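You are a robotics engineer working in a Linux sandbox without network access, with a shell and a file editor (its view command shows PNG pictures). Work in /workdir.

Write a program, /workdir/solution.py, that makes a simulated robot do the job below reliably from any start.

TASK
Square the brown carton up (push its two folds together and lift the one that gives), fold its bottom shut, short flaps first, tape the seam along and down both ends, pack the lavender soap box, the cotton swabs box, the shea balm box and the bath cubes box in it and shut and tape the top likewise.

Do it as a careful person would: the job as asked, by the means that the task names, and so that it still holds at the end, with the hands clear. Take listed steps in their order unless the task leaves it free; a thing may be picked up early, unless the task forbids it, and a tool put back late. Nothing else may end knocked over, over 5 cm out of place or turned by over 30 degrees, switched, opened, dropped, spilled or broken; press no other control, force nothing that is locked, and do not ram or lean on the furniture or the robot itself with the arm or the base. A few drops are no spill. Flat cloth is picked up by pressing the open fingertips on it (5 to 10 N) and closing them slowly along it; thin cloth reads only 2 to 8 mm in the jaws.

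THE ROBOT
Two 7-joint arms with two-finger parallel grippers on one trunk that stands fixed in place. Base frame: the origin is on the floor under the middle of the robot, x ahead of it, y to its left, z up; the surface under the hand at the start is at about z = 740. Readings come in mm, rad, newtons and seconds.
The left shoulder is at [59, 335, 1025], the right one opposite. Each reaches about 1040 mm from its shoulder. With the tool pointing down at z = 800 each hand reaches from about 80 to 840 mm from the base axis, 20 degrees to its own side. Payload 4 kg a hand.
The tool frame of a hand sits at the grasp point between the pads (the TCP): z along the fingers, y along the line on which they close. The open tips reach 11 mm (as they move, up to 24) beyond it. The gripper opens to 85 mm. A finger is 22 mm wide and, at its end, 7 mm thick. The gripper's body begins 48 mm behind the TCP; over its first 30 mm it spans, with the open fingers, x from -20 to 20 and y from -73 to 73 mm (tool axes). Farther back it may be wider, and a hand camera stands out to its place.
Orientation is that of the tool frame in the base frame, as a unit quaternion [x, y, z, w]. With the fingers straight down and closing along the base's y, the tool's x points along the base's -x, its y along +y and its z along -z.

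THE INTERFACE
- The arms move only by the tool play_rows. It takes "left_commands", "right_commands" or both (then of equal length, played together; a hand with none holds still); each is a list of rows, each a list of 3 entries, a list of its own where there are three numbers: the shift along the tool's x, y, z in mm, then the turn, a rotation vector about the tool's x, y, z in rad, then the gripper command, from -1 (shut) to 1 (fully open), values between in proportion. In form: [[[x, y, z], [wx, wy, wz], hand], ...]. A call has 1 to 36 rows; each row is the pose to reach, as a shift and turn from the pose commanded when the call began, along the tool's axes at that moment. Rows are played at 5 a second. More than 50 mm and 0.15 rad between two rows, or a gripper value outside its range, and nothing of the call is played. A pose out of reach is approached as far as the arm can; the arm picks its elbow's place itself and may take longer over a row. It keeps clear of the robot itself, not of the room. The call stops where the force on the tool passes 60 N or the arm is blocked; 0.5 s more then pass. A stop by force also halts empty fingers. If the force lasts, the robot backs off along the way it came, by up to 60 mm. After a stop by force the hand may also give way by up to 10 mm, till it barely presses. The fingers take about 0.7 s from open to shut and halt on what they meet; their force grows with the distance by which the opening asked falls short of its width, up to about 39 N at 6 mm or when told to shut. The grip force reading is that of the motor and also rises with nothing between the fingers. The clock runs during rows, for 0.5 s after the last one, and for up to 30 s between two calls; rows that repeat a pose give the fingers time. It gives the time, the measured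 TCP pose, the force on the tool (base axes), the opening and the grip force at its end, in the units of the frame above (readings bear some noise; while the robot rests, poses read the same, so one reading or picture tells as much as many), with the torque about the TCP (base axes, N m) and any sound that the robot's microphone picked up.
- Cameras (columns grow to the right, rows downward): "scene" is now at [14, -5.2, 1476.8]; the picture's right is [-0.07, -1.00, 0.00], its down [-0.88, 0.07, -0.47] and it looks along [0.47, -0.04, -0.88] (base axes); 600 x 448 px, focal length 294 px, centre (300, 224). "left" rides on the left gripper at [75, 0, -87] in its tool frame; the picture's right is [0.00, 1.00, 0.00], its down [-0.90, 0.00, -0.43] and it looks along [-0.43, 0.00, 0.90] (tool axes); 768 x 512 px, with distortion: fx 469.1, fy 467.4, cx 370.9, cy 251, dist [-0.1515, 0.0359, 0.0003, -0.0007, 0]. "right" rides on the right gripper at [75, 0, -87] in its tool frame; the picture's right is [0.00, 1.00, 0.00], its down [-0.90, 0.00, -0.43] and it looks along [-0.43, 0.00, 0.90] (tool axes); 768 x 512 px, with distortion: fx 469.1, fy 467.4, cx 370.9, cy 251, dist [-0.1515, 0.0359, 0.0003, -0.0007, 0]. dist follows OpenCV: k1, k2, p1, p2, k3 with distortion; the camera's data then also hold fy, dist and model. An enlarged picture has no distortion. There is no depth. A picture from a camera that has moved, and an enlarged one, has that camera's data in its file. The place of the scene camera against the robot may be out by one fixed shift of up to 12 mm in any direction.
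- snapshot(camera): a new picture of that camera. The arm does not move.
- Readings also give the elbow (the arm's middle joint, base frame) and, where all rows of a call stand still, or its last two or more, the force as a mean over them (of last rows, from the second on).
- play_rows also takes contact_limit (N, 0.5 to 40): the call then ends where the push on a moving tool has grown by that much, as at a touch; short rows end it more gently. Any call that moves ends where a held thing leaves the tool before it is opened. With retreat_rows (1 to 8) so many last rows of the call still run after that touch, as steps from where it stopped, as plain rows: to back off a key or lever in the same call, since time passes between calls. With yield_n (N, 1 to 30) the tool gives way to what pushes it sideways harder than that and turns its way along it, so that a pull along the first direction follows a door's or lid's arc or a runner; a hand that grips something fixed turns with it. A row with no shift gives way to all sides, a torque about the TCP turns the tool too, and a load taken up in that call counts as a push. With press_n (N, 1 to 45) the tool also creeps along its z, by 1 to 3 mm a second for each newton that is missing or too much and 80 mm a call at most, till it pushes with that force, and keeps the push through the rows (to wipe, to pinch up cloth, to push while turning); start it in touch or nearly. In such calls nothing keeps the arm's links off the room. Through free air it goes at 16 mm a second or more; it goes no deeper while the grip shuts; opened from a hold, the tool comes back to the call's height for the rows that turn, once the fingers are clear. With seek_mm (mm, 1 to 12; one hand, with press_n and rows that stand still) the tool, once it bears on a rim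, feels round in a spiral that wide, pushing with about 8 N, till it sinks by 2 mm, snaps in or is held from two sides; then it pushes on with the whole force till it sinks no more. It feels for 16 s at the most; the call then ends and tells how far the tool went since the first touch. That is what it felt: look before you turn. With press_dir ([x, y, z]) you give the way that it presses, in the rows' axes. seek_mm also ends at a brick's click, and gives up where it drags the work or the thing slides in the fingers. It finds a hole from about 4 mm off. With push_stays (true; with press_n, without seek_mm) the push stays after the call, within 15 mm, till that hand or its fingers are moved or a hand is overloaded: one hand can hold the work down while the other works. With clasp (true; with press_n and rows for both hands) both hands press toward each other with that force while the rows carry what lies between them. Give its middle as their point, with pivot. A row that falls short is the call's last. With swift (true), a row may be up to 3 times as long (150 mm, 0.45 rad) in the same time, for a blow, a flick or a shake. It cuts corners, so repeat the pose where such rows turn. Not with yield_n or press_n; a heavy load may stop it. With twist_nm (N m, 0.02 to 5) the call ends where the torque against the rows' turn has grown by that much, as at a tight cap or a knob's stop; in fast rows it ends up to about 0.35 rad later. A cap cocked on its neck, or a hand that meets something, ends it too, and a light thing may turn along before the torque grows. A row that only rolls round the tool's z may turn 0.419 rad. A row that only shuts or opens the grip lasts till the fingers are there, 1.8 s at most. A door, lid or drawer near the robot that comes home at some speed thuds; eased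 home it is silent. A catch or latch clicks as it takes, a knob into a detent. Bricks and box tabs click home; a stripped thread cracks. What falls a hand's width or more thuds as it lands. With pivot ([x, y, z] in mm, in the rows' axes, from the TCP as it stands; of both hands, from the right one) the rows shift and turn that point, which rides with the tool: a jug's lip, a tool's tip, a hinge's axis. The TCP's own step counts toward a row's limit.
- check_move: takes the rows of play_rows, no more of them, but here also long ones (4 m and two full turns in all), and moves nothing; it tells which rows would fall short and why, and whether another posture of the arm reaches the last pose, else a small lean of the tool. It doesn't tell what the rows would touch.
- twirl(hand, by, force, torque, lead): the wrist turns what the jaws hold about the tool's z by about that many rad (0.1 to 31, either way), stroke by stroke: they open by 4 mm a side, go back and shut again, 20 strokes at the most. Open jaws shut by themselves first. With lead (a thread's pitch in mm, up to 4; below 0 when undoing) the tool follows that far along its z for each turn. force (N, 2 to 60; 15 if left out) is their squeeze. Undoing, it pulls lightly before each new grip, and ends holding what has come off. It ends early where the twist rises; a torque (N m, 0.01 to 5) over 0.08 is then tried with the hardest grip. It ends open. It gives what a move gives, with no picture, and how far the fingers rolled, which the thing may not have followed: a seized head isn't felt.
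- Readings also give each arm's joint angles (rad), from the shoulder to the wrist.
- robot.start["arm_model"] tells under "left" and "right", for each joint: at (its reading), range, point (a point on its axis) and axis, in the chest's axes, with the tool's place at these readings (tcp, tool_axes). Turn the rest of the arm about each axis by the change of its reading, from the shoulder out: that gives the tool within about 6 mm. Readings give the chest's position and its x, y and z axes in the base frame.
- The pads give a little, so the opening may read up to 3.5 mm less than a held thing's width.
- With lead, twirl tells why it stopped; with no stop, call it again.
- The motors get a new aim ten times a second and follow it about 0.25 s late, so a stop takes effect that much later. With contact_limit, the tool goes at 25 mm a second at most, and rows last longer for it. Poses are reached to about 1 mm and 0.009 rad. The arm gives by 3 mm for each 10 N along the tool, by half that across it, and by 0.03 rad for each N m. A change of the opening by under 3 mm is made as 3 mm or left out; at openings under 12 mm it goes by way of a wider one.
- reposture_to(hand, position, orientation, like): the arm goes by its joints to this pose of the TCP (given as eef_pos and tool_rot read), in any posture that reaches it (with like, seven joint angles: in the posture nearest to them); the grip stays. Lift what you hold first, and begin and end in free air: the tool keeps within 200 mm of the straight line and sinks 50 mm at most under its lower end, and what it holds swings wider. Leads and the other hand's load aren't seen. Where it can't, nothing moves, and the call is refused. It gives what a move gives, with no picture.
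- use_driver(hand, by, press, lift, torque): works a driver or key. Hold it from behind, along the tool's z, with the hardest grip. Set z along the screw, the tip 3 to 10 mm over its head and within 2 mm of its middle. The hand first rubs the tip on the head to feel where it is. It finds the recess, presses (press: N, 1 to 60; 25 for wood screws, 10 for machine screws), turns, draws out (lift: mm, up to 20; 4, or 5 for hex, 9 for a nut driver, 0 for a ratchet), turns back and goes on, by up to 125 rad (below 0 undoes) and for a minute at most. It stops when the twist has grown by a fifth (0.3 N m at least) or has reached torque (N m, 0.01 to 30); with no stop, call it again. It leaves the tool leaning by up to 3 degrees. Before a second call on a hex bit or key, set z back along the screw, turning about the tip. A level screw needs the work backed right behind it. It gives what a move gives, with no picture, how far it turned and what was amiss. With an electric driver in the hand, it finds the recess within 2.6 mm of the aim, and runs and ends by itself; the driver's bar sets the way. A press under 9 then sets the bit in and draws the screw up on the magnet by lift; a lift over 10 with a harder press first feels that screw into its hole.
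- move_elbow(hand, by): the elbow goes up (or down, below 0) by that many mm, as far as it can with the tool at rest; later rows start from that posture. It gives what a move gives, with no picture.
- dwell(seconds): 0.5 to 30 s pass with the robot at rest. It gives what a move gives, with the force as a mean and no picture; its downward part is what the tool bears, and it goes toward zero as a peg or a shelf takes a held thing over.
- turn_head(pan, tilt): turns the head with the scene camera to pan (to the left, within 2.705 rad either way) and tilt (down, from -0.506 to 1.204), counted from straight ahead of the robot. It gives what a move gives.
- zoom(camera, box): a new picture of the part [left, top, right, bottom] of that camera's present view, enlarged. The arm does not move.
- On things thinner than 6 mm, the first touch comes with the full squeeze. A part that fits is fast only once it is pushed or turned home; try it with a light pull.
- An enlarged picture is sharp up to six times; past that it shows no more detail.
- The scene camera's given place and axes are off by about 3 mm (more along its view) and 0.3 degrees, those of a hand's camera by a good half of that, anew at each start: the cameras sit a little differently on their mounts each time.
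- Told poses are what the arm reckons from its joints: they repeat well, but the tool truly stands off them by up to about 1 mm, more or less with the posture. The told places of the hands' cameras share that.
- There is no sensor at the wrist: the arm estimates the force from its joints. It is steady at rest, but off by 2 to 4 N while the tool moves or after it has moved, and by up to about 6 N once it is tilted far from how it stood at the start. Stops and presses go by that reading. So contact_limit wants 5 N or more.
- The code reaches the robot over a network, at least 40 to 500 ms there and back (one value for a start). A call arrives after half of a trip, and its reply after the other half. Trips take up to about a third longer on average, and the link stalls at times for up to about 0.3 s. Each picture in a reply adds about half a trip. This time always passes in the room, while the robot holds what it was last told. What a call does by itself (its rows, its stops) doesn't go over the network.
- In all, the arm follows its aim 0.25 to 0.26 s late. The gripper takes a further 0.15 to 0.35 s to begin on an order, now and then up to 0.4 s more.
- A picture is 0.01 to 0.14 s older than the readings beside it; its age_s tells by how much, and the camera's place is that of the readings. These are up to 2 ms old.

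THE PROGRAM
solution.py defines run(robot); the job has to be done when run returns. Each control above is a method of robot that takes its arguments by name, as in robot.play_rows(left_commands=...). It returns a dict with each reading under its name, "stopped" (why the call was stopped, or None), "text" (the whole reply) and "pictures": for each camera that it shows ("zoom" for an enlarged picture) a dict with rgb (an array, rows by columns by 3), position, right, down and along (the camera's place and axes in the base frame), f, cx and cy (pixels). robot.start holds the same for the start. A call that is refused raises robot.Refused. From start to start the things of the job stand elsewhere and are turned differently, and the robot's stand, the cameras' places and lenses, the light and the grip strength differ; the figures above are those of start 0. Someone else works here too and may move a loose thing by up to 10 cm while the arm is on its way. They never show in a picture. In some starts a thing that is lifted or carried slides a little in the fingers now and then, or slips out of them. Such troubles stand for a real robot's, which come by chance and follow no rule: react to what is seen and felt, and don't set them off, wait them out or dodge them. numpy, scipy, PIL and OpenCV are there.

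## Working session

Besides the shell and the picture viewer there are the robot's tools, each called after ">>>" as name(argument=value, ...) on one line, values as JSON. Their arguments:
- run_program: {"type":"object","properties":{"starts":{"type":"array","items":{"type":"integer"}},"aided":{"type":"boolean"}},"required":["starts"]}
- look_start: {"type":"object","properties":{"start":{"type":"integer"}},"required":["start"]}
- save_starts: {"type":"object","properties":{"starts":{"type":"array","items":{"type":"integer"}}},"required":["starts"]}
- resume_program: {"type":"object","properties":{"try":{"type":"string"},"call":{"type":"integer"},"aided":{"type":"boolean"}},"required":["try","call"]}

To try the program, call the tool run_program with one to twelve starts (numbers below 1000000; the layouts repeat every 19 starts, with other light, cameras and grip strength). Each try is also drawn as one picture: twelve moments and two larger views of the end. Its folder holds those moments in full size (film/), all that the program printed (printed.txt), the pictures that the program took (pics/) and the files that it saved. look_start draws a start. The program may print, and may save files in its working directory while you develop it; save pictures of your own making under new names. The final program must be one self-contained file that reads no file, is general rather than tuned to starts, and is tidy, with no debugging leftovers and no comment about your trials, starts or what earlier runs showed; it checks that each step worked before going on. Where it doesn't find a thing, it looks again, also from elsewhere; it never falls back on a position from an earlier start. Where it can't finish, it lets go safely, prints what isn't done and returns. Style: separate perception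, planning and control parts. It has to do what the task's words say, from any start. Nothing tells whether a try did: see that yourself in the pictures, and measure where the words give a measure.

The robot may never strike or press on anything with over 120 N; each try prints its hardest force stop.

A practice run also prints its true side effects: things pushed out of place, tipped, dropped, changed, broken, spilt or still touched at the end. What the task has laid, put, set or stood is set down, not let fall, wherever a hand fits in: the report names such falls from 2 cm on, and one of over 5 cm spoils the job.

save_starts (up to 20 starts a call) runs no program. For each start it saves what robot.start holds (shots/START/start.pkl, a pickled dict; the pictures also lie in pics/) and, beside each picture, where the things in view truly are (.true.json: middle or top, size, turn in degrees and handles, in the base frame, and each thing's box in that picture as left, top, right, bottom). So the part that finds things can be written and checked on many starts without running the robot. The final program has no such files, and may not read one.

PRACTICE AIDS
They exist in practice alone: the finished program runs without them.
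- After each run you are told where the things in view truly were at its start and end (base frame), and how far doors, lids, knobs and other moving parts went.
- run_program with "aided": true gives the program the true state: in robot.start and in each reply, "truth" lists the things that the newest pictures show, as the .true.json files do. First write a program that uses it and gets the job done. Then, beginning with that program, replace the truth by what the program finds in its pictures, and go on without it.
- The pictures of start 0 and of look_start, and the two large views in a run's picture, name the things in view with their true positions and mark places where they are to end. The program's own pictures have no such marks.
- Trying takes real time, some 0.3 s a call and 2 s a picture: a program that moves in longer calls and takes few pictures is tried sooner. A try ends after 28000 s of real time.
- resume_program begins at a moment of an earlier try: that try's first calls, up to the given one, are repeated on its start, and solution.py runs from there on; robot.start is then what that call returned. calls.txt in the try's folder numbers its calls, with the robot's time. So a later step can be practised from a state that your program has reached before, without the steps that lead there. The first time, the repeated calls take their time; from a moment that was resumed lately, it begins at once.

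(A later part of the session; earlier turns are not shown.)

>>> run_program(starts=[0,1,8,12,26,4], aided=true)

```text
start 0: the program ran to its end; ended at 836 s after 356 calls; force stops 0; side effects: none; picture: runs/058_start0/film.png
truly, at the start (base frame, mm): brown carton middle [529.0, -145.0, 742.0], turned -95.0 degrees; lavender soap box middle [592.0, 80.0, 761.0], turned 34.0 degrees; brown carton inside top [484.0, -141.0, 818.0], turned -95.0 degrees; cotton swabs box middle [592.0, 238.0, 764.0], turned 34.0 degrees; shea balm box middle [666.0, 131.0, 764.0], turned 34.0 degrees; bath cubes box middle [518.0, 187.0, 762.0], turned 34.0 degrees; grey goods tray middle [592.0, 159.0, 746.0], turned 34.0 degrees; brown carton left wall middle [532.0, -110.0, 748.0], turned to 2.0 degrees (shut 90.0, open 0.0); brown carton back wall middle [515.0, -294.0, 751.0], turned to 178.0 degrees (shut 90.0, open 0.0); brown carton front bottom flap middle [440.0, -136.0, 742.0], turned to 0.0 degrees (shut 90.0, open 0.0); brown carton left bottom flap middle [448.0, -102.0, 748.0], turned to 0.0 degrees (shut 90.0, open 0.0); brown carton back bottom flap middle [426.0, -286.0, 751.0], turned to 0.0 degrees (shut 90.0, open 0.0); brown carton front top flap middle [617.0, -153.0, 742.0], turned to 0.0 degrees (shut 90.0, open 0.0); brown carton left top flap middle [617.0, -118.0, 748.0], turned to 0.0 degrees (shut 90.0, open 0.0); brown carton back top flap middle [603.0, -303.0, 751.0], turned to 0.0 degrees (shut 90.0, open 0.0); carton leaflet middle [877.0, -251.0, 873.0], turned -92.0 degrees
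truly, at the end (base frame, mm): brown carton middle [531.0, -198.0, 792.0], turned -140.0 degrees; red tape gun middle [546.0, -557.0, 769.0], turned -2.0 degrees; grey goods tray middle [592.0, 159.0, 746.0], turned 34.0 degrees; brown carton back top flap middle [457.0, -109.0, 843.0], turned to 90.0 degrees (shut 90.0, open 0.0); brown carton left top flap middle [538.0, -92.0, 839.0], turned to 89.7 degrees (shut 90.0, open 0.0); brown carton back wall middle [432.0, -80.0, 792.0], turned to 90.2 degrees (shut 90.0, open 0.0); brown carton right top flap middle [425.0, -186.0, 839.0], turned to 89.7 degrees (shut 90.0, open 0.0); brown carton left wall middle [567.0, -67.0, 792.0], turned to 89.8 degrees (shut 90.0, open 0.0); brown carton right wall middle [396.0, -211.0, 792.0], turned to 89.8 degrees (shut 90.0, open 0.0); brown carton front top flap middle [506.0, -169.0, 843.0], turned to 90.0 degrees (shut 90.0, open 0.0)
truly, parts that move: brown carton left wall turns from 90 (shut) to 0 (open) degrees: 2 at the start, 2 to 135 on the way, 89.8 at the end; brown carton back wall turns from 90 (shut) to 0 (open) degrees: 178 at the start, 45 to 178 on the way, 90.2 at the end; brown carton front bottom flap turns from 90 (shut) to 0 (open) degrees: 0 at the start, 0 to 90.3 on the way, 90 at the end; brown carton left bottom flap turns from 90 (shut) to 0 (open) degrees: 0 at the start, 0 to 92.4 on the way, 89.7 at the end; brown carton back bottom flap turns from 90 (shut) to 0 (open) degrees: 0 at the start, -0.2 to 90.3 on the way, 90 at the end; brown carton front top flap turns from 90 (shut) to 0 (open) degrees: 0 at the start, -0.3 to 90 on the way, 90 at the end; brown carton left top flap turns from 90 (shut) to 0 (open) degrees: 0 at the start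, 0 to 90.7 on the way, 89.7 at the end; brown carton back top flap turns from 90 (shut) to 0 (open) degrees: 0 at the start, 0 to 90 on the way, 90 at the end
7    > carton (520 -136 -95.7) tube 2 [0, 0, 0] err [ -8.4 -10.   -0.7] [e0.31 c0.54 n134 s17 [ 519.8 -135.8  -95.7] 0.2s]
TROUBLE call 194 the lavender soap box is not under the hand ['take_box:2129', 'g:2446', 'box:1055']
s17=354 s18=356 1247s real

start 1: the program ran to its end; ended at 864 s after 348 calls; force stops 0; side effects: none; picture: runs/058_start1/film.png
truly, at the start (base frame, mm): brown carton middle [463.0, -148.0, 742.0], turned -121.0 degrees; lavender soap box middle [372.0, 165.0, 761.0], turned -30.0 degrees; brown carton inside top [425.0, -125.0, 818.0], turned -121.0 degrees; cotton swabs box middle [515.0, 232.0, 764.0], turned -30.0 degrees; shea balm box middle [450.0, 120.0, 764.0], turned -30.0 degrees; bath cubes box middle [438.0, 277.0, 762.0], turned -30.0 degrees; brown carton left wall middle [481.0, -118.0, 748.0], turned to 2.0 degrees (shut 90.0, open 0.0); brown carton left bottom flap middle [409.0, -74.0, 748.0], turned to 0.0 degrees (shut 90.0, open 0.0); brown carton front bottom flap middle [387.0, -102.0, 742.0], turned to 0.0 degrees (shut 90.0, open 0.0); brown carton left top flap middle [554.0, -162.0, 748.0], turned to 0.0 degrees (shut 90.0, open 0.0); grey goods tray middle [444.0, 199.0, 746.0], turned -30.0 degrees; brown carton front top flap middle [539.0, -194.0, 742.0], turned to 0.0 degrees (shut 90.0, open 0.0); brown carton back wall middle [385.0, -276.0, 751.0], turned to 178.0 degrees (shut 90.0, open 0.0); brown carton back bottom flap middle [309.0, -230.0, 751.0], turned to 0.0 degrees (shut 90.0, open 0.0); brown carton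 back top flap middle [461.0, -322.0, 751.0], turned to 0.0 degrees (shut 90.0, open 0.0); carton leaflet middle [808.0, -184.0, 873.0], turned -72.0 degrees
truly, at the end (base frame, mm): brown carton middle [509.0, -180.0, 792.0], turned -140.0 degrees; red tape gun middle [452.0, -496.0, 769.0], turned -27.0 degrees; grey goods tray middle [444.0, 199.0, 746.0], turned -30.0 degrees; brown carton left top flap middle [515.0, -74.0, 839.0], turned to 89.7 degrees (shut 90.0, open 0.0); brown carton back top flap middle [434.0, -93.0, 843.0], turned to 90.0 degrees (shut 90.0, open 0.0); brown carton back wall middle [409.0, -63.0, 792.0], turned to 90.2 degrees (shut 90.0, open 0.0); brown carton left wall middle [544.0, -49.0, 792.0], turned to 89.8 degrees (shut 90.0, open 0.0); brown carton right top flap middle [403.0, -170.0, 839.0], turned to 89.7 degrees (shut 90.0, open 0.0); brown carton right wall middle [374.0, -194.0, 792.0], turned to 89.8 degrees (shut 90.0, open 0.0); brown carton front top flap middle [484.0, -151.0, 843.0], turned to 90.0 degrees (shut 90.0, open 0.0)
truly, parts that move: brown carton left wall turns from 90 (shut) to 0 (open) degrees: 2 at the start, 2 to 135 on the way, 89.8 at the end; brown carton left bottom flap turns from 90 (shut) to 0 (open) degrees: 0 at the start, 0 to 91.5 on the way, 89.7 at the end; brown carton front bottom flap turns from 90 (shut) to 0 (open) degrees: 0 at the start, 0 to 90.1 on the way, 90 at the end; brown carton left top flap turns from 90 (shut) to 0 (open) degrees: 0 at the start, 0 to 90 on the way, 89.7 at the end; brown carton front top flap turns from 90 (shut) to 0 (open) degrees: 0 at the start, -0.6 to 90 on the way, 90 at the end; brown carton back wall turns from 90 (shut) to 0 (open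) degrees: 178 at the start, 45 to 178 on the way, 90.2 at the end; brown carton back bottom flap turns from 90 (shut) to 0 (open) degrees: 0 at the start, -0.5 to 90.3 on the way, 90 at the end; brown carton back top flap turns from 90 (shut) to 0 (open) degrees: 0 at the start, 0 to 90 on the way, 90 at the end
s17=346 s18=348 1250s real

start 8: the program ran to its end; ended at 841 s after 348 calls; force stops 0; side effects: none; picture: runs/058_start8/film.png
truly, at the start (base frame, mm): brown carton middle [390.0, -275.0, 742.0], turned -90.0 degrees; lavender soap box middle [323.0, 34.0, 761.0], turned 4.0 degrees; brown carton inside top [345.0, -275.0, 818.0], turned -90.0 degrees; cotton swabs box middle [403.0, 170.0, 764.0], turned 4.0 degrees; shea balm box middle [413.0, 41.0, 764.0], turned 4.0 degrees; bath cubes box middle [313.0, 163.0, 762.0], turned 4.0 degrees; brown carton back top flap middle [479.0, -425.0, 751.0], turned to 0.0 degrees (shut 90.0, open 0.0); carton leaflet middle [720.0, -330.0, 873.0], turned -90.0 degrees; brown carton front top flap middle [479.0, -275.0, 742.0], turned to 0.0 degrees (shut 90.0, open 0.0); brown carton left top flap middle [475.0, -240.0, 748.0], turned to 0.0 degrees (shut 90.0, open 0.0); grey goods tray middle [363.0, 102.0, 746.0], turned 4.0 degrees; brown carton back wall middle [390.0, -425.0, 751.0], turned to 178.0 degrees (shut 90.0, open 0.0); brown carton left wall middle [390.0, -240.0, 748.0], turned to 2.0 degrees (shut 90.0, open 0.0); brown carton back bottom flap middle [301.0, -425.0, 751.0], turned to 0.0 degrees (shut 90.0, open 0.0); brown carton front bottom flap middle [301.0, -275.0, 742.0], turned to 0.0 degrees (shut 90.0, open 0.0); brown carton left bottom flap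 middle [305.0, -240.0, 748.0], turned to 0.0 degrees (shut 90.0, open 0.0)
truly, at the end (base frame, mm): brown carton middle [500.0, -249.0, 792.0], turned -140.0 degrees; red tape gun middle [402.0, -669.0, 769.0], turned 0.0 degrees; grey goods tray middle [363.0, 102.0, 746.0], turned 4.0 degrees; brown carton right top flap middle [394.0, -238.0, 839.0], turned to 89.7 degrees (shut 90.0, open 0.0); brown carton front top flap middle [475.0, -220.0, 843.0], turned to 89.9 degrees (shut 90.0, open 0.0); brown carton right wall middle [365.0, -263.0, 792.0], turned to 89.6 degrees (shut 90.0, open 0.0); carton leaflet middle [720.0, -330.0, 873.0], turned -90.0 degrees; brown carton back top flap middle [425.0, -162.0, 843.0], turned to 90.0 degrees (shut 90.0, open 0.0); brown carton left top flap middle [506.0, -143.0, 839.0], turned to 89.7 degrees (shut 90.0, open 0.0); brown carton back wall middle [400.0, -133.0, 792.0], turned to 90.4 degrees (shut 90.0, open 0.0); brown carton left wall middle [535.0, -119.0, 792.0], turned to 89.6 degrees (shut 90.0, open 0.0)
truly, parts that move: brown carton back top flap turns from 90 (shut) to 0 (open) degrees: 0 at the start, 0 to 90 on the way, 90 at the end; brown carton front top flap turns from 90 (shut) to 0 (open) degrees: 0 at the start, -0.4 to 89.9 on the way, 89.9 at the end; brown carton left top flap turns from 90 (shut) to 0 (open) degrees: 0 at the start, 0 to 90.2 on the way, 89.7 at the end; brown carton back wall turns from 90 (shut) to 0 (open) degrees: 178 at the start, 45 to 178 on the way, 90.4 at the end; brown carton left wall turns from 90 (shut) to 0 (open) degrees: 2 at the start, 2 to 135 on the way, 89.6 at the end; brown carton back bottom flap turns from 90 (shut) to 0 (open) degrees: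 0 at the start, -0.2 to 90 on the way, 90 at the end; brown carton front bottom flap turns from 90 (shut) to 0 (open) degrees: 0 at the start, 0 to 90.1 on the way, 90 at the end; brown carton left bottom flap turns from 90 (shut) to 0 (open) degrees: 0 at the start, 0 to 92.2 on the way, 89.7 at the end
6    > carton (385 -266 -89.9) tube 2 [0, 0, 0] err [-9.5 -5.2  0.1] [e0.35 c0.53 n135 s22 [ 384.8 -265.5  -89.9] 0.2s]
s17=346 s18=348 1286s real

start 12: the program ran to its end; ended at 578 s after 247 calls; force stops 0; side effects: none; picture: runs/058_start12/film.png
truly, at the start (base frame, mm): brown carton middle [436.0, -191.0, 742.0], turned -91.0 degrees; lavender soap box middle [497.0, 135.0, 761.0], turned 134.0 degrees; brown carton inside top [391.0, -190.0, 818.0], turned -91.0 degrees; cotton swabs box middle [341.0, 109.0, 764.0], turned 134.0 degrees; shea balm box middle [435.0, 199.0, 764.0], turned 134.0 degrees; bath cubes box middle [403.0, 45.0, 762.0], turned 134.0 degrees; carton leaflet middle [693.0, -295.0, 873.0], turned -81.0 degrees; brown carton back top flap middle [521.0, -343.0, 751.0], turned to 0.0 degrees (shut 90.0, open 0.0); brown carton back wall middle [432.0, -341.0, 751.0], turned to 178.0 degrees (shut 90.0, open 0.0); brown carton front top flap middle [525.0, -193.0, 742.0], turned to 0.0 degrees (shut 90.0, open 0.0); grey goods tray middle [419.0, 122.0, 746.0], turned 134.0 degrees; brown carton back bottom flap middle [343.0, -339.0, 751.0], turned to 0.0 degrees (shut 90.0, open 0.0); brown carton left top flap middle [521.0, -158.0, 748.0], turned to 0.0 degrees (shut 90.0, open 0.0); red tape gun middle [381.0, -550.0, 769.0], turned -3.0 degrees; brown carton left wall middle [437.0, -156.0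, 748.0], turned to 2.0 degrees (shut 90.0, open 0.0); brown carton front bottom flap middle [347.0, -189.0, 742.0], turned to 0.0 degrees (shut 90.0, open 0.0)
truly, at the end (base frame, mm): brown carton middle [460.0, -250.0, 792.0], turned -130.0 degrees; lavender soap box middle [497.0, 135.0, 761.0], turned 134.0 degrees; cotton swabs box middle [341.0, 109.0, 764.0], turned 134.0 degrees; shea balm box middle [435.0, 199.0, 764.0], turned 134.0 degrees; bath cubes box middle [403.0, 45.0, 762.0], turned 134.0 degrees; red tape gun middle [377.0, -561.0, 769.0], turned -5.0 degrees; brown carton right top flap middle [329.0, -287.0, 877.0], turned to 0.0 degrees (shut 90.0, open 0.0); grey goods tray middle [419.0, 122.0, 746.0], turned 134.0 degrees; brown carton front top flap middle [460.0, -250.0, 881.0], turned to -0.3 degrees (shut 90.0, open 0.0); brown carton right wall middle [329.0, -287.0, 792.0], turned to 90.0 degrees (shut 90.0, open 0.0); brown carton left top flap middle [472.0, -115.0, 877.0], turned to -0.0 degrees (shut 90.0, open 0.0); brown carton right bottom flap middle [353.0, -257.0, 746.0], turned to 89.8 degrees (shut 90.0, open 0.0); carton leaflet middle [693.0, -295.0, 873.0], turned -81.0 degrees; brown carton back top flap middle [342.0, -152.0, 881.0], turned to 1.2 degrees (shut 90.0, open 0.0); brown carton left wall middle [472.0, -115.0, 792.0], turned to 90.0 degrees (shut 90.0, open 0.0); brown carton front bottom flap middle [430.0, -226.0, 742.0], turned to 90.1 degrees (shut 90.0, open 0.0)
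truly, parts that move: brown carton back top flap turns from 90 (shut) to 0 (open) degrees: 0 at the start, -0.4 to 2.1 on the way, 1.2 at the end; brown carton back wall turns from 90 (shut) to 0 (open) degrees: 178 at the start, 45 to 178 on the way, 90 at the end; brown carton front top flap turns from 90 (shut) to 0 (open) degrees: 0 at the start, -1.5 to 2.1 on the way, -0.3 at the end; brown carton back bottom flap turns from 90 (shut) to 0 (open) degrees: 0 at the start, -0.5 to 90.3 on the way, 90.1 at the end; brown carton left top flap turns from 90 (shut) to 0 (open) degrees: 0 at the start, 0 to 0 on the way, -0 at the end; brown carton left wall turns from 90 (shut) to 0 (open) degrees: 2 at the start, 2 to 135 on the way, 90 at the end; brown carton front bottom flap turns from 90 (shut) to 0 (open) degrees: 0 at the start, 0 to 90.3 on the way, 90.1 at the end; brown carton left bottom flap turns from 90 (shut) to 0 (open) degrees: 0 at the start, 0 to 92.7 on the way, 89.8 at the end
6    > carton (428 -187 -91.4) tube 2 [0, 0, 0] err [-3.9 -7.8 -0.4] [e0.36 c0.58 n136 s26 [ 428.2 -187.   -91.4] 0.2s]
TROUBLE call 217 the lavender soap box is not under the hand ['take_box:2129', 'g:2446', 'box:1055']
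TROUBLE call 230 the lavender soap box is not under the hand ['take_box:2129', 'g:2446', 'box:1055']
TROUBLE call 243 the lavender soap box is not under the hand ['take_box:2129', 'g:2446', 'box:1055']
FAILED Trouble the lavender soap box is not under the hand ['do:1722', 'do:1718', 'pack:2184', 'take_box:2129', 'g:2446', 'box:1055']
s10=194 s11=207 871s real

start 26: the program ran to its end; ended at 998 s after 375 calls; force stops 0; side effects: none; picture: runs/058_start26/film.png
truly, at the start (base frame, mm): brown carton middle [369.0, -83.0, 742.0], turned -67.0 degrees; lavender soap box middle [487.0, 176.0, 761.0], turned 64.0 degrees; brown carton inside top [328.0, -101.0, 818.0], turned -67.0 degrees; cotton swabs box middle [410.0, 315.0, 764.0], turned 64.0 degrees; shea balm box middle [526.0, 257.0, 764.0], turned 64.0 degrees; bath cubes box middle [370.0, 234.0, 762.0], turned 64.0 degrees; carton leaflet middle [684.0, -152.0, 873.0], turned -84.0 degrees; brown carton back top flap middle [509.0, -186.0, 751.0], turned to 0.0 degrees (shut 90.0, open 0.0); brown carton back wall middle [428.0, -221.0, 751.0], turned to 178.0 degrees (shut 90.0, open 0.0); brown carton front top flap middle [450.0, -48.0, 742.0], turned to 0.0 degrees (shut 90.0, open 0.0); brown carton back bottom flap middle [346.0, -256.0, 751.0], turned to 0.0 degrees (shut 90.0, open 0.0); brown carton left top flap middle [433.0, -17.0, 748.0], turned to 0.0 degrees (shut 90.0, open 0.0); grey goods tray middle [448.0, 246.0, 746.0], turned 64.0 degrees; brown carton left wall middle [355.0, -51.0, 748.0], turned to 2.0 degrees (shut 90.0, open 0.0); brown carton front bottom flap middle [287.0, -118.0, 742.0], turned to 0.0 degrees (shut 90.0, open 0.0); brown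 carton left bottom flap middle [277.0, -85.0, 748.0], turned to 0.0 degrees (shut 90.0, open 0.0)
truly, at the end (base frame, mm): brown carton middle [443.0, -174.0, 792.0], turned -125.0 degrees; red tape gun middle [408.0, -499.0, 769.0], turned -15.0 degrees; grey goods tray middle [448.0, 246.0, 746.0], turned 64.0 degrees; brown carton left top flap middle [422.0, -69.0, 839.0], turned to 89.7 degrees (shut 90.0, open 0.0); brown carton left wall middle [443.0, -38.0, 792.0], turned to 89.8 degrees (shut 90.0, open 0.0); brown carton back top flap middle [348.0, -108.0, 843.0], turned to 90.0 degrees (shut 90.0, open 0.0); brown carton right top flap middle [338.0, -190.0, 839.0], turned to 89.7 degrees (shut 90.0, open 0.0); brown carton back wall middle [316.0, -86.0, 792.0], turned to 90.2 degrees (shut 90.0, open 0.0); brown carton right wall middle [316.0, -222.0, 792.0], turned to 89.8 degrees (shut 90.0, open 0.0); brown carton front top flap middle [412.0, -152.0, 843.0], turned to 89.9 degrees (shut 90.0, open 0.0)
truly, parts that move: brown carton back top flap turns from 90 (shut) to 0 (open) degrees: 0 at the start, -0.4 to 90 on the way, 90 at the end; brown carton back wall turns from 90 (shut) to 0 (open) degrees: 178 at the start, 45 to 178 on the way, 90.2 at the end; brown carton front top flap turns from 90 (shut) to 0 (open) degrees: 0 at the start, -0.6 to 90 on the way, 89.9 at the end; brown carton back bottom flap turns from 90 (shut) to 0 (open) degrees: 0 at the start, -0.4 to 90.3 on the way, 90 at the end; brown carton left top flap turns from 90 (shut) to 0 (open) degrees: 0 at the start, 0 to 89.9 on the way, 89.7 at the end; brown carton left wall turns from 90 (shut) to 0 (open) degrees: 2 at the start, 2 to 135 on the way, 89.8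 at the end; brown carton front bottom flap turns from 90 (shut) to 0 (open) degrees: 0 at the start, 0 to 90.3 on the way, 90 at the end; brown carton left bottom flap turns from 90 (shut) to 0 (open) degrees: 0 at the start, 0 to 91.8 on the way, 89.7 at the end
7    > carton (366 -74 -66.6) tube 2 [0, 0, 0] err [-9.4  0.2  0.4] [e0.44 c0.60 n140 s39 [365.5 -74.2 -66.6] 0.2s]
TROUBLE call 208 the lavender soap box is not under the hand ['take_box:2129', 'g:2446', 'box:1055']
s17=373 s18=375 1462s real

start 4: the program ran to its end; ended at 852 s after 361 calls; force stops 0; side effects: none; picture: runs/058_start4/film.png
truly, at the start (base frame, mm): lavender soap box middle [507.0, 208.0, 761.0], turned 175.0 degrees; brown carton inside top [324.0, -202.0, 818.0], turned -61.0 degrees; cotton swabs box middle [405.0, 86.0, 764.0], turned 175.0 degrees; shea balm box middle [417.0, 216.0, 764.0], turned 175.0 degrees; bath cubes box middle [495.0, 78.0, 762.0], turned 175.0 degrees; brown carton back top flap middle [513.0, -269.0, 751.0], turned to 0.0 degrees (shut 90.0, open 0.0); brown carton back wall middle [435.0, -312.0, 751.0], turned to 178.0 degrees (shut 90.0, open 0.0); carton leaflet middle [694.0, -245.0, 873.0], turned -74.0 degrees; grey goods tray middle [456.0, 147.0, 746.0], turned 175.0 degrees; brown carton back bottom flap middle [357.0, -355.0, 751.0], turned to 0.0 degrees (shut 90.0, open 0.0); brown carton front top flap middle [441.0, -138.0, 742.0], turned to 0.0 degrees (shut 90.0, open 0.0); brown carton left top flap middle [420.0, -109.0, 748.0], turned to 0.0 degrees (shut 90.0, open 0.0); brown carton left wall middle [346.0, -150.0, 748.0], turned to 2.0 degrees (shut 90.0, open 0.0); brown carton front bottom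 flap middle [285.0, -224.0, 742.0], turned to 0.0 degrees (shut 90.0, open 0.0); red tape gun middle [394.0, -576.0, 769.0], turned 7.0 degrees; brown carton left bottom flap middle [272.0, -191.0, 748.0], turned to 0.0 degrees (shut 90.0, open 0.0)
truly, at the end (base frame, mm): brown carton middle [452.0, -203.0, 792.0], turned -125.0 degrees; red tape gun middle [394.0, -575.0, 769.0], turned 8.0 degrees; grey goods tray middle [456.0, 147.0, 746.0], turned 175.0 degrees; brown carton left top flap middle [431.0, -99.0, 839.0], turned to 89.7 degrees (shut 90.0, open 0.0); brown carton right top flap middle [347.0, -220.0, 839.0], turned to 89.7 degrees (shut 90.0, open 0.0); brown carton left wall middle [453.0, -67.0, 792.0], turned to 89.9 degrees (shut 90.0, open 0.0); brown carton right wall middle [325.0, -251.0, 792.0], turned to 89.9 degrees (shut 90.0, open 0.0); brown carton front top flap middle [421.0, -181.0, 843.0], turned to 90.0 degrees (shut 90.0, open 0.0); brown carton back top flap middle [357.0, -137.0, 843.0], turned to 90.0 degrees (shut 90.0, open 0.0); brown carton back wall middle [326.0, -116.0, 792.0], turned to 90.1 degrees (shut 90.0, open 0.0); carton leaflet middle [694.0, -245.0, 873.0], turned -74.0 degrees
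truly, parts that move: brown carton back top flap turns from 90 (shut) to 0 (open) degrees: 0 at the start, 0 to 90 on the way, 90 at the end; brown carton back wall turns from 90 (shut) to 0 (open) degrees: 178 at the start, 45 to 178 on the way, 90.1 at the end; brown carton back bottom flap turns from 90 (shut) to 0 (open) degrees: 0 at the start, -0.4 to 90.2 on the way, 90 at the end; brown carton front top flap turns from 90 (shut) to 0 (open) degrees: 0 at the start, -0.4 to 90 on the way, 90 at the end; brown carton left top flap turns from 90 (shut) to 0 (open) degrees: 0 at the start, 0 to 90.5 on the way, 89.7 at the end; brown carton left wall turns from 90 (shut) to 0 (open) degrees: 2 at the start, 2 to 135 on the way, 89.9 at the end; brown carton front bottom flap turns from 90 (shut) to 0 (open) degrees: 0 at the start, 0 to 90.2 on the way, 90 at the end; brown carton left bottom flap turns from 90 (shut) to 0 (open) degrees: 0 at the start, 0 to 92.3 on the way, 89.7 at the end
7    > carton (356 -184 -61.3) tube 2 [0, 0, 0] err [-1.4 -7.8 -0.3] [e0.46 c0.67 n138 s46 [ 355.5 -183.5  -61.3] 0.2s]
s17=359 s18=361 1286s real
```

```bash
cd /workdir; cat dev/s/1_d_sight.py; for s in 12 0 26; do echo == $s; grep -n '   > \(goods\|box\)' runs/058_start$s/log.txt | cut -c1-260 | head -14; done
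```

```text
class Table:
    """Where the table's front edge is and what stands on it."""

    # Each thing's footprint as rectangles (from u, to u, from w, to w) with a border round them.
    FOOTPRINTS = {
        "leaflet": [(-LEAFLET_HALF[0], LEAFLET_HALF[0], 0, LEAFLET_DEPTH, 0)],
        "tray": [(-TRAY_HALF[0], TRAY_HALF[0], -TRAY_HALF[1], TRAY_HALF[1], 0)],
        "tape gun": [(GUN_HUB[0], GUN_HUB[0], GUN_HUB[1], GUN_HUB[1], ROLL_RADIUS), (-152, -15, -28, -5, 0),
                     (60, 155, -62, 0, 0), (-45, -15, -5, 25, 0)],
    }

    def __init__(self):
        self.places = {}

    def inside(self, points):
        """How far points (x, y) are from the front edge."""
        return self.places["table's edge"].local(points)[..., 0]

    def clearance(self, points):
        """How far points (x, y) are from the things."""
        return np.min([self.places[name].outside(points, *rectangle) - border
                       for name, parts in self.FOOTPRINTS.items() for *rectangle, border in parts], 0)

    def leaflet_distance(self, points):
        leaflet = self.places["leaflet"]
        along, up, off = np.moveaxis((points - leaflet.at()) @ leaflet.frame @ axes(np.cross(X, LEAFLET_UP), X), -1, 0)
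        return np.linalg.norm([np.maximum(0, np.abs(along) - LEAFLET_HALF[0]), np.maximum(0, up - 2 * LEAFLET_HALF[1]), off], axis=0)


class Sight:
    """Takes pictures and tells where the things are."""

    HEAD_POSES = ((-0.3, 1.0), (-0.12, 1.06), (-0.48, 0.96))       # pan and tilt (rad)
    # How each thing is looked for: its model and that one's height, the middle of the search, its spans and its steps.
    SEARCHES = {
        "carton": (carton_model(FLAT), 0, (460, -170, -90), (260, 280, 55), (12, 12, 4)),
        "tape gun": (gun_model(5), GUN_PLANE, (460, -560, 0), (240, 280, 60), (12, 12, 7.5)),
        "tray": (tray_model(), 0, (500, 180, 0), (260, 260, 90), (16, 16, 6)),
        "leaflet": (leaflet_model(), 0, (700, -220, -90), (220, 260, 40), (14, 14, 4)),
        "table's edge": (table_edge_model(), 0, (270, -170, 0), (170, 0, 12), (6, 6, 2)),
    }

    def __init__(self, robot, arms):
        self.robot, self.arms, self.table = robot, arms, Table()
        self.mounts = {hand: camera_mount(robot.start["pictures"][hand], arms.measured(hand)) for hand in HANDS}
        self.shift = np.zeros(3)        # of the scene camera
        self.overview = None
        self.head_turns = 0

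    # ---- pictures

    def _view(self, picture, shift):
        arms = self.arms
        return View(picture, shift, [hull for hand in HANDS for hull in
                                     arm_hulls(arms.models[hand].forward(arms.joints(hand))[2], arms.measured(hand))])

    def _from_elsewhere(self):
        """The whole scene, with the head in another pose."""
        pan, tilt = self.HEAD_POSES[self.head_turns % len(self.HEAD_POSES)]
        self.head_turns += 1
        self.robot.turn_head(pan=pan, tilt=tilt)
        self.overview = self.robot.snapshot(camera="scene")["pictures"]["scene"]
        return self._view(self.overview, self.shift)

    def _close_up(self, middle, radius):
        """The part of the scene round a point."""
        whole = View(self.overview, self.shift)
        half = whole.size * min(0.5, radius * whole.focal[1] / np.linalg.norm(middle - whole.position) / whole.size[1])
        centre = np.clip(whole.project(middle), half, whole.size - half)
        box = [int(value) for value in (*(centre - half), *(centre + half))]
        return self._view(self.robot.zoom(camera="scene", box=box)["pictures"]["zoom"], self.shift)

    def _from_hand(self, hand):
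        picture, pose = self.robot.snapshot(camera=hand)["pictures"][hand], self.arms.measured(hand)
        return self._view(picture, pose.p + pose.R @ self.mounts[hand] - picture["position"])

    # ---- the table

    def survey(self):
        """Find all that stands on the table. Returns the places of the flat carton and of the tape gun."""
        view = self._from_elsewhere()
        for name, (model, height, *search) in self.SEARCHES.items():
            fit = Fitter([view], partial(on_table, height=height)).search(model, *search)
            if not fit.good(0.15):
                raise Trouble(f"the {name} is not to be seen")
            self.table.places[name] = fit.place
        return self.table.places.pop("carton"), self.table.places["tape gun"]

    def _correct(self, change):
        """Shift the scene camera, and with it what was surveyed."""
        eye, self.shift = self.shift + self.overview["position"], self.shift + change
        for name, place in self.table.places.items():
            point = place.at() + change + (place.at() - eye) * change[2] / (eye[2] - TABLE)
            self.table.places[name] = Place(*point[:2], place.yaw)

    # ---- the carton

    def _carton_view(self, place, shape, reach):
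        return self._close_up(place.at(HALF_SHORT) if shape == FLAT else place.at(0, 0, 110), 195 + reach)

    def carton(self, expected, shapes):
        """The carton's place, and which of the shapes it has."""
        for reach, turn in ((45, 10), (135, 30), (250, 80)):
            if reach > 200:
                self._from_elsewhere()
            view = self._carton_view(expected, shapes[0], reach)
            fit, shape = fit_carton([view], expected, shapes, reach, turn)
            if fit.good():
                return fit.place, shape
        raise Trouble("the carton is not to be seen")

    def align(self, expected, shape, hands):
        """The carton's place by the cameras of these hands, which is also used to correct the scene camera."""
        scene = self._carton_view(expected, shape, 45)
        fits = [fit_carton([self._from_hand(hand)], expected, [shape], 30, 8) for hand in hands]
        fits = [(fit.place, shape) for fit, shape in fits if fit.good()]
        if not fits or not fits[0][0].near(fits[-1][0], 6, 3):
            raise Trouble("the carton is not where it was")
        place = fits[0][0].toward(fits[-1][0], 0.5)
        error = camera_error([scene], carton_model(fits[0][1]), place.at(), place.frame, 18)
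        if not error.good():
            raise Trouble("the cameras do not agree on the carton")
        self._correct(error.values)
        return place

    def carton_moved(self, place, shape):
        """Whether the carton is plainly somewhere else, or gone."""
        fit = fit_carton([self._carton_view(place, shape, 45)], place, [shape], 45, 10)[0]
        return not fit.good() or not fit.place.near(place, 7, 3)

    def untaped(self, carton, shape):
        """The parts of the seam and of the end walls on which the hands' cameras see too little tape."""
        missing = []
        for hand, end in zip(HANDS, (-1, 1)):
            view = self._from_hand(hand)
            place = fit_carton([view], carton, [shape], 12, 4)[0].place
            corner = place.at(end * OUT_LONG, 0, shape.rim + BOARD)
            parts = {"seam": (-end * place.u, range(10, 110, 10), 8), "end wall": (-Z, range(10, 50, 10), 3)}
            for name, (way, starts, least) in parts.items():
                if sum(view.shows_tape(corner + start * way, way, place.w) for start in starts) < least:
                    missing.append(f"the {name} on the {hand}")
        return missing

    # ---- the tape gun

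    def _gun_at(self, fit):
        self.table.places["tape gun"] = fit.place
        return fit.place

    def find_gun(self, expected, carton, shape):
        """The gun as it lies on the table, with the right hand aside."""
        screens = carton_model(shape).screens(carton)
        looks = ((partial(self._close_up, expected.at(), 220), 110, 50), (partial(self._from_hand, "right"), 200, 90),
                 (self._from_elsewhere, 400, 180))
        for look, reach, turn in looks:
            fit = fit_lying_gun(look(), expected, reach, turn, screens)
            if fit.good(colour=0.5):
                return self._gun_at(fit)
        raise Trouble("the tape gun is not to be seen")

    def lying_gun(self, expected):
        """The gun under the right hand."""
        fit = fit_lying_gun(self._from_hand("right"), expected, 110, 30)
        if not fit.good(colour=0.5):
            raise Trouble("the tape gun is not under the hand")
        return self._gun_at(fit)

    def held_gun(self, hold):
        fit, hold = fit_hold(self._from_hand("right"), self.arms.measured("right"), hold)
        if not fit.good():
            raise Trouble("the tape gun is not as it should be in the hand")
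        return hold

    # ---- the goods

    def _box_anyhow(self, view, expected, reach, screens):
        """A box near the expected one: as that lies if that fits, else on any of its faces. None if there is none."""
        width, length, height = expected.size
        for sizes in ([expected.size], [(height, length, width), (width, height, length)]):
            fit, box = max((fit_box(view, replace(expected, size=size), reach, 90, screens) for size in sizes),
                           key=lambda option: option[0].score)
            if fit.good(0.3, 0.55):
                return box
        return None

    def goods(self, names, carton):
        """Those of the boxes that are on the tray or elsewhere on the table, but not in the carton."""
        tray, screens = self.table.places["tray"], carton_model(UPRIGHT).screens(carton)
        view = self._close_up(tray.at(), 230)
        found = [self._box_anyhow(view, Box(name, tray, GOODS[name], TRAY_FLOOR), 170, screens) for name in names]
        if not found[0]:
            rough = self._box_anyhow(self._from_elsewhere(), Box(names[0], tray.toward(carton, 0.5), GOODS[names[0]], 0), 380, screens)
            found[0] = rough and self._box_anyhow(self._close_up(rough.place.at(), 150), rough, 30, screens)
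        return {box.name: box for box in found if box and not box.within(carton)}

    def box(self, expected, reach):
        """The box under the left hand."""
        fit, box = fit_box(self._from_hand("left"), expected, reach, 40)
        if not fit.good(0.25, 0.55):
            raise Trouble(f"the {expected.name} is not under the hand")
        return box

    def packed_box(self, expected, carton):
        """The box in the carton under the left hand, or None."""
        return self._box_anyhow(self._from_hand("left"), expected, 45, carton_model(UPRIGHT).screens(carton))
== 12
246:   > goods lave(498 134 -46.5)34 cott(342 110 -46.5)40 shea(436 199 -136.7)40 bath(404 45 -46.5)36  [e0.51 c0.79 n105 s90  1.2s] [e0.54 c0.95 n102 s127  1.1s] [e0.56 c0.70 n78 s58  0.9s] [e0.59 c0.75 n101 s87  1.1s]
249:   > box lave(497 136 -46.1)34 err [ 0.5 -0.6 -0.1] [e0.50 c0.89 n87 s100  0.5s]
252:   > box lave(497 135 -46.1)34 err [-0.2 -0.4 -0.1] [e0.37 c0.83 n87 s77  0.6s]
257:   > box None  [e0.19 c0.84 n85 s62  0.3s]
264:   > goods lave(498 134 -46.5)34 cott(342 110 -46.1)40 shea(436 199 -136.7)40 bath(404 45 -46.5)36  [e0.51 c0.81 n105 s94  1.3s] [e0.55 c0.95 n102 s127  1.2s] [e0.56 c0.69 n78 s57  0.9s] [e0.58 c0.75 n101 s86  1.1s]
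267:   > box lave(497 136 -46.1)34 err [ 0.3 -0.8 -0.1] [e0.52 c0.89 n87 s103  0.5s]
270:   > box lave(497 135 -46.1)34 err [-0.4 -0.2 -0.1] [e0.36 c0.82 n87 s75  0.6s]
275:   > box None  [e0.20 c0.83 n85 s62  0.3s]
282:   > goods lave(498 134 -46.5)34 cott(342 110 -46.1)40 shea(436 199 -46.7)40 bath(404 45 -46.5)36  [e0.51 c0.81 n105 s94  1.2s] [e0.55 c0.95 n102 s127  1.1s] [e0.56 c0.69 n78 s57  0.9s] [e0.58 c0.75 n101 s86  1.2s]
285:   > box lave(497 136 -46.1)34 err [ 0.1 -0.7 -0.1] [e0.50 c0.88 n87 s99  0.5s]
288:   > box lave(497 135 -46.1)34 err [-0.4 -0.2 -0.1] [e0.39 c0.80 n87 s74  0.6s]
293:   > box None  [e0.19 c0.83 n84 s61  0.3s]
== 0
223:   > goods lave(594 80 33.9)34 cott(596 239 34.2)40 shea(669 130 33.9)40 bath(521 188 34.2)36  [e0.53 c0.72 n108 s78  1.3s] [e0.43 c0.88 n98 s102  1.1s] [e0.49 c0.78 n78 s64  0.9s] [e0.56 c0.92 n102 s121  1.1s]
226:   > box lave(592 80 213.9)34 err [ 0.2  0.2 -0.1] [e0.48 c0.86 n87 s94  0.5s]
229:   > box lave(592 79 214.2)34 err [-0.5 -0.4  0.2] [e0.36 c0.90 n87 s89  0.6s]
234:   > box None  [e0.22 c0.93 n85 s82  0.3s]
241:   > goods lave(595 80 33.9)34 cott(596 239 34.2)40 shea(669 130 -56.5)40 bath(521 188 34.2)36  [e0.54 c0.69 n108 s74  1.3s] [e0.44 c0.88 n99 s103  1.2s] [e0.49 c0.78 n78 s64  0.9s] [e0.56 c0.92 n102 s121  1.1s]
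244:   > box lave(590 80 214.2)34 err [-1.4  0.8  0.2] [e0.47 c0.83 n87 s87  0.5s]
247:   > box lave(591 80 214.2)34 err [-0.5  0.2  0.2] [e0.38 c0.89 n87 s90  0.5s]
252:   > box lave(592 80 214.2)34 err [-0.3  0.1  0.2] [e0.29 c0.87 n85 s76  0.3s]
269:   > goods cott(596 239 34.2)40 shea(669 130 123.9)40 bath(521 188 33.9)36  [e0.45 c0.89 n98 s105  1.2s] [e0.47 c0.78 n78 s63  0.8s] [e0.56 c0.92 n101 s121  1.1s]
272:   > box cott(592 238 214.6)40 err [ 0.3 -0.3  0.6] [e0.51 c0.90 n83 s101  0.5s]
275:   > box cott(592 238 214.6)40 err [-0.  -0.4  0.6] [e0.49 c0.97 n84 s111  0.5s]
280:   > box cott(593 237 214.9)40 err [ 0.6 -1.1  0.9] [e0.29 c0.97 n82 s92  0.3s]
297:   > goods shea(669 130 33.9)40 bath(521 188 33.9)36  [e0.48 c0.78 n78 s63  1.0s] [e0.56 c0.92 n101 s121  1.1s]
300:   > box shea(666 131 214.2)40 err [-0.  -0.4  0.2] [e0.61 c0.80 n66 s70  0.4s]
== 26
237:   > goods lave(487 178 63.7)34 cott(410 317 63.5)40 shea(527 259 63.1)40 bath(370 236 63.3)36  [e0.54 c0.81 n108 s98  1.2s] [e0.58 c0.94 n103 s129  1.1s] [e0.55 c0.81 n79 s72  0.9s] [e0.58 c0.96 n104 s128  1.1s]
240:   > box lave(487 177 243.7)34 err [ 0.4  0.7 -0.3] [e0.53 c0.95 n87 s115  0.5s]
243:   > box lave(487 176 243.7)34 err [ 0.1  0.6 -0.3] [e0.35 c0.96 n87 s100  0.6s]
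248:   > box None  [e0.22 c0.97 n85 s90  0.3s]
255:   > goods lave(487 178 63.7)34 cott(410 317 63.5)40 shea(527 259 63.1)40 bath(370 236 63.7)36  [e0.54 c0.80 n108 s96  1.3s] [e0.55 c0.94 n103 s125  1.2s] [e0.55 c0.81 n79 s72  0.9s] [e0.59 c0.95 n104 s127  1.1s]
258:   > box lave(487 177 243.3)34 err [ 1.1  0.5 -0.7] [e0.56 c0.95 n87 s118  0.5s]
261:   > box lave(487 177 243.7)34 err [ 0.4  0.7 -0.3] [e0.45 c0.96 n87 s109  0.6s]
266:   > box lave(486 178 244.0)34 err [1.  1.3 0. ] [e0.30 c0.94 n85 s91  0.3s]
283:   > goods cott(410 317 63.5)40 shea(502 275 63.3)40 bath(370 236 63.3)36  [e0.58 c0.94 n103 s129  1.2s] [e0.52 c0.83 n79 s74  0.9s] [e0.58 c0.96 n104 s128  1.1s]
286:   > box cott(410 316 243.5)40 err [ 0.6  0.8 -0.5] [e0.52 c0.90 n82 s103  0.5s]
289:   > box cott(410 315 243.5)40 err [ 0.   0.5 -0.5] [e0.49 c0.96 n84 s110  0.6s]
294:   > box cott(411 315 243.9)40 err [ 0.5 -0.8 -0.1] [e0.27 c0.97 n82 s91  0.3s]
311:   > goods shea(502 275 153.3)40 bath(370 236 63.3)36  [e0.53 c0.84 n79 s76  1.0s] [e0.59 c0.96 n104 s129  1.1s]
314:   > box shea(501 274 243.9)40 err [ 0.8  0.3 -0.1] [e0.55 c0.77 n65 s61  0.4s]
```

```bash
cd /workdir; cat dev/s/1_b_models.py dev/s/1_c_find.py; cat dev/sh.py
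```

```text
FLAP_INSET = 3.0        # a flap is this much shorter than its wall at each side
TRAY_HALF, TRAY_RIM = (100.0, 140.0), 12.0
LEAFLET_HALF, LEAFLET_UP, LEAFLET_DEPTH = (210.0, 153.0), sin(30) * Y + cos(30) * Z, 193.0
GUN_HEEL = GUN_HUB + (-25, 0, TAPE_HALF)        # the part of the roll that the hand's camera has in its view
BOX_COLOURS = dict(zip(GOODS, ("purple", "teal", "orange", "pink")))


@lru_cache(maxsize=256)
def carton_model(shape):
    """Four walls round an axis, with a flap at each end."""
    if shape.stand in ("tube", "lying"):
        side = 2 * HALF_SHORT * (cos(shape.wall) * X + sin(shape.wall) * Z)
        first, axis = -HALF_LONG * X + BOARD * Z, -Y
        ends = ((90.0 * (shape.stand == "lying"),) * 3, (0.0, 0.0, 0.0))
    else:
        side = 2 * HALF_SHORT * (cos(shape.wall) * X + sin(shape.wall) * Y)
        first, axis = -HALF_LONG * X - side / 2 + (shape.rim - WALL / 2) * Z, Z
        ends = ((90.0 * (shape.stand == "upright"),) * 3, shape.flaps)
    corners = [first, first + 2 * HALF_LONG * X, first + 2 * HALF_LONG * X + side, first + side]
    slabs, edges = [], []

    def add(slab, skipped):
        slabs.append(slab)
        sides = [(a, b) for a, b in slab.sides() if not (a[1] == b[1] in skipped)]
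        if shape == FLAT:
            sides = [(a, b) for a, b in sides if a[2] == b[2] == 1 and slab.axes[2, 2] > 0]
        edges.extend(line(*slab.at(pair), 10) for pair in sides)

    for i, (a, b) in enumerate(zip(corners, corners[1:] + corners[:1])):
        along, length = unit(b - a), np.linalg.norm(b - a)
        out, half = np.cross(along, axis), WALL / 2 - SHORT_DROP * (i % 2)
        angles = [flaps[(0, 2, 1, 2)[i]] for flaps in ends]
        add(Slab(a - half * axis, np.column_stack([along, axis, out]), (length, 2 * half, BOARD)),
            [end for end in (0, 1) if angles[end] < 15])
        for up, angle in zip((-axis, axis), angles):
            frame = np.column_stack([along, cos(angle) * up - sin(angle) * out, cos(angle) * out + sin(angle) * up])
            add(Slab(a + half * up + FLAP_INSET * along, frame, (length - 2 * FLAP_INSET, FLAP, BOARD)),
                [0] * (angle < 15) + [1] * (angle > 88))
    slit = corners[3] + BOARD * Z
    slits = np.vstack([line(slit + side * 54 * Y, slit + side * 118 * Y, 4)[:, 0] for side in (-1, 1)])
    spots = {"black": slits, "kraft": slits + np.outer(np.resize((-12, 12), len(slits)), X)} if shape == FLAT else {}
    return Model(np.concatenate(edges), 10, spots, slabs)


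@lru_cache
def gun_model(step):
    """The roll with its hub and cap, the roller, the handle and the heel of the plate under them."""
    top, roller = GUN_HUB + TAPE_HALF * Z, GUN_ROLLER + TAPE_HALF * Z
    handle = Slab.spanning((-153, -22.5), (-27.5, -6), (-12, 12))
    roll = [Slab.spanning((-50, 50), (-17, 17), (-TAPE_HALF, TAPE_HALF)).placed(GUN_HUB, spin(Z, angle))
            for angle in range(0, 180, 36)]
    heel = np.array([(-27.5, -5, -29), (-27.5, 6.5, -29), (-10, 6.5, -29)])
    circles = [(top, ROLL_RADIUS), (top, 37.8), (top, 36), (top + 3.5 * Z, 13.8), (GUN_HUB - TAPE_HALF * Z, ROLL_RADIUS),
               (roller, ROLLER_RADIUS)]
    edges = [circle(*rim, step) for rim in circles] + [handle.edges(step), line(*heel[:2], step), line(*heel[1:], step)]
    red = np.vstack([handle.spots(12)] + [circle(top + 4 * Z * (radius < 14), radius, 12)[:, 0] for radius in (8, 20, 31)])
    return Model(np.concatenate(edges), step, {"red": red, "black": circle(roller, 7, 5)[:, 0]}, [handle, *roll])


def tray_model():
    spots = {"grey": loop(rectangle(TRAY_HALF[0] - 10, TRAY_HALF[1] - 10, TRAY_FLOOR), 25)[:, 0],
             "kraft": loop(rectangle(TRAY_HALF[0] + 14, TRAY_HALF[1] + 14), 25)[:, 0]}
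    return Model(loop(rectangle(*TRAY_HALF, TRAY_RIM), 8), 8, spots, [])


def leaflet_model():
    def upright(points):
        return points[..., :1] * X + (points[..., 1:2] + LEAFLET_HALF[1]) * LEAFLET_UP

    margin = loop(rectangle(LEAFLET_HALF[0] - 12, LEAFLET_HALF[1] - 12), 20)[:, 0]
    return Model(upright(loop(rectangle(*LEAFLET_HALF), 8)), 8, {"paper": upright(margin)}, [])


def table_edge_model():
    """A stretch of the table's front edge along y, with wood beyond it and the dark room before it."""
    edge = line(-350 * Y, 350 * Y, 8)
    return Model(edge, 8, {"kraft": edge[::2, 0] + 12 * X, "grey": edge[::2, 0] - 45 * X}, [])


def box_model(name, size):
    def grown(by):
        return Slab.spanning(*[(-half - by, half + by) for half in (size[0] / 2, size[1] / 2)], (-by, size[2] + by))

    slab, colour = grown(0), "glossy " + BOX_COLOURS[name]
    rim = grown(-1.5).edges(5)[:, 0]
    spots = {colour: np.vstack([slab.spots(14), rim[rim[:, 2] > size[2] - 2] + 1.5 * Z]), "not " + colour: grown(1.5).edges(4)[:, 0]}
    return Model(slab.edges(4), 4, spots, [slab])


def pads_model():
    """The outline of the open pads as the hand's camera sees them, in the tool's frame."""
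    inner, outer, tip = FULL_GAP / 2, FULL_GAP / 2 + PAD_THICK, tip_length(FULL_GAP)
    corners = np.array([(PAD_HALF, outer, tip - 36), (PAD_HALF, outer, tip), (PAD_HALF, inner, tip),
                        (-PAD_HALF, inner, tip), (-PAD_HALF, inner, tip - 36)])
    edges = [line(a * (1, side, 1), b * (1, side, 1), 1) for a, b in zip(corners, corners[1:]) for side in (-1, 1)]
    return Model(np.concatenate(edges), 1, {}, [])


def ball(middle, radius):
    return middle + radius * np.array([unit(way) for way in itertools.product((-1, 0, 1), repeat=3) if any(way)])


def arm_hulls(joints, pose):
    """Sets of points whose hulls cover an arm, from the points of its joints and the pose of its hand."""
    half, tip = pose.gap / 2, tip_length(pose.gap)
    sections = [((half - 1, tip + 1), (half + 10, tip + 1), (half + 17, tip - 40), (half - 1, tip - 40)),
                ((half, tip - 36), (half + 19, tip - 36), (half / 3 + 62, half / 2 - 64), (76, -80), (half, -80)),
                ((-60, -60), (60, -60), (60, -110), (-60, -110))]
    hulls = [np.array([(x, side * y, z) for y, z in section for x in (-depth, depth)])
             for section, depth in zip(sections, (13, 20, 21)) for side in (-1, 1)]
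    hulls += [Slab.spanning((-55, 98), (-20, 20), (-165, -78)).corners(), Slab.spanning((-40, 78), (-49, 49), (-165, -100)).corners()]
    hulls = [pose.p + points @ pose.R.T for points in hulls]
    chain = [joints[1], joints[3], joints[5], pose.p - 160 * pose.R[:, 2]]
    for a, b, radius in zip(chain, chain[1:], (85, 75, 58)):
        stops = np.linspace(a, b, 5)
        hulls += [np.vstack([ball(p, radius), ball(q, radius)]) for p, q in zip(stops, stops[1:])]
    return hulls


def fit_carton(views, expected, shapes, reach, turn):
    """The best fit of the carton in one of the shapes, and that shape with its loose angles adjusted."""
    fitter, step = Fitter(views), 8 if reach < 60 else 11
    fit, shape = max(((fitter.search(carton_model(shape), expected.values, (reach, reach, turn), (step, step, step / 2.5)), shape)
                      for shape in shapes), key=lambda option: option[0].score)
    for step in (8, 8, 4, 4, 2, 1) * (shape != FLAT):
        options = [(fitter.refine(carton_model(other), fit.values, max(step, 2) * np.array([1, 1, 0.4])), other)
                   for other in shape.variants(step)]
        fit, shape = max([(fit, shape)] + options, key=lambda option: option[0].score)
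    return fit, shape


def camera_error(views, model, origin, frame, reach):
    """The fit of the shift that the camera needs to see a model where it is known to be."""
    def placing(shifts):
        return origin - shifts, np.tile(frame, (len(shifts), 1, 1))

    return Fitter(views, placing, softness=reach / 40).search(model, (0, 0, 0), [reach] * 3, [reach / 6] * 3)


def camera_mount(picture, pose):
    """Where a hand's camera sits in the tool's frame, from its picture of the open pads."""
    view = View(picture)
    fit = camera_error([view], pads_model(), pose.p, pose.R, 7)
    return pose.R.T @ (view.position + fit.values - pose.p) if fit.edges > 0.35 else HAND_CAMERA


def fit_lying_gun(view, expected, reach, turn, screens=()):
    fitter = Fitter([view], partial(on_table, height=GUN_PLANE), screens)
    return fitter.search(gun_model(5), expected.values, (reach, reach, turn), (10, 10, 6))


def fit_hold(view, pose, hold):
    """How the gun sits in the fingers: they let it slide between them, and tip about the line on which they close.

    The numbers are the shift of the roll's heel from where it would be at the old grip, for one tilt after another.
    """
    def at_tilt(tilt, heel, reach):
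        frame = GunHold.tilted(tilt).gun(pose)[1]

        def placing(heels):
            return pose.p + heels @ pose.R.T - frame @ GUN_HEEL, np.tile(frame, (len(heels), 1, 1))

        fitter = Fitter([view], placing, softness=0.3)
        if reach > 3:
            return fitter.search(gun_model(3), heel, (reach, 0, reach), (3, 3, 3), tries=2), tilt
        return fitter.refine(gun_model(3), heel, [reach] * 3, finest=0.15), tilt

    def best(options):
        return max(options, key=lambda option: option[0].score)

    fit, tilt = best(at_tilt(tilt, GunHold.tilted(tilt).R.T @ (GUN_HEEL - hold.p), 15) for tilt in range(-10, 60, 6))
    for step, count in ((2.0, 4), (0.5, 3)):
        fit, tilt = best([at_tilt(tilt + k * step, fit.values, step / 2) for k in range(-count, count + 1)])
    R = GunHold.tilted(tilt).R
    return fit, GunHold((GUN_HEEL - R @ fit.values) * (1, 0, 1) + GUN_GRIP[1] * Y, R)


def fit_box(view, expected, reach, turn, screens=()):
    """The best fit of a box that lies as expected, but maybe elsewhere."""
    fitter = Fitter([view], partial(on_table, height=expected.base), screens)
    fit = fitter.search(box_model(expected.name, expected.size), expected.place.values, (reach, reach, turn), (7, 7, 10))
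    return fit, replace(expected, place=fit.place)
"""sh.py run filter out cols scale : montage of saved shots"""
import pickle,glob,sys,cv2,numpy as np
def shots(run): 
    for f in sorted(glob.glob(f'/workdir/runs/{run}/shot_*.pkl')): 
        s=pickle.load(open(f,'rb')); s['f']=f; yield s
def montage(ims,out,cols,W=400):
    H=int(W*0.7); rows=(len(ims)+cols-1)//cols; M=np.zeros((rows*H,cols*W,3),np.uint8)
    for i,(im,t) in enumerate(ims):
        k=min(W/im.shape[1],H/im.shape[0]); im=cv2.resize(np.ascontiguousarray(im),None,fx=k,fy=k,interpolation=cv2.INTER_AREA)[:H,:W]
        cv2.putText(im,t,(3,13),0,0.42,(0,0,0),3); cv2.putText(im,t,(3,13),0,0.42,(255,255,0),1)
        M[i//cols*H:i//cols*H+im.shape[0],i%cols*W:i%cols*W+im.shape[1]]=im
    cv2.imwrite(out,M[...,::-1])
if __name__=='__main__':
    run,flt,out,cols,W=sys.argv[1:6]
    ims=[(s['picture']['rgb'][...,:3],f"{s['f'].split('/')[-2][4:]} {s['n']} {s['tag'][0]} {s['where'].split('<')[-1].split(':')[0]}") for s in shots(run) if eval(flt,dict(s=s,tag=s['tag'][0],cam=s['camera'],n=s['n'],w=s['where']))]
    print(len(ims)); montage(ims,out,int(cols),int(W))
```

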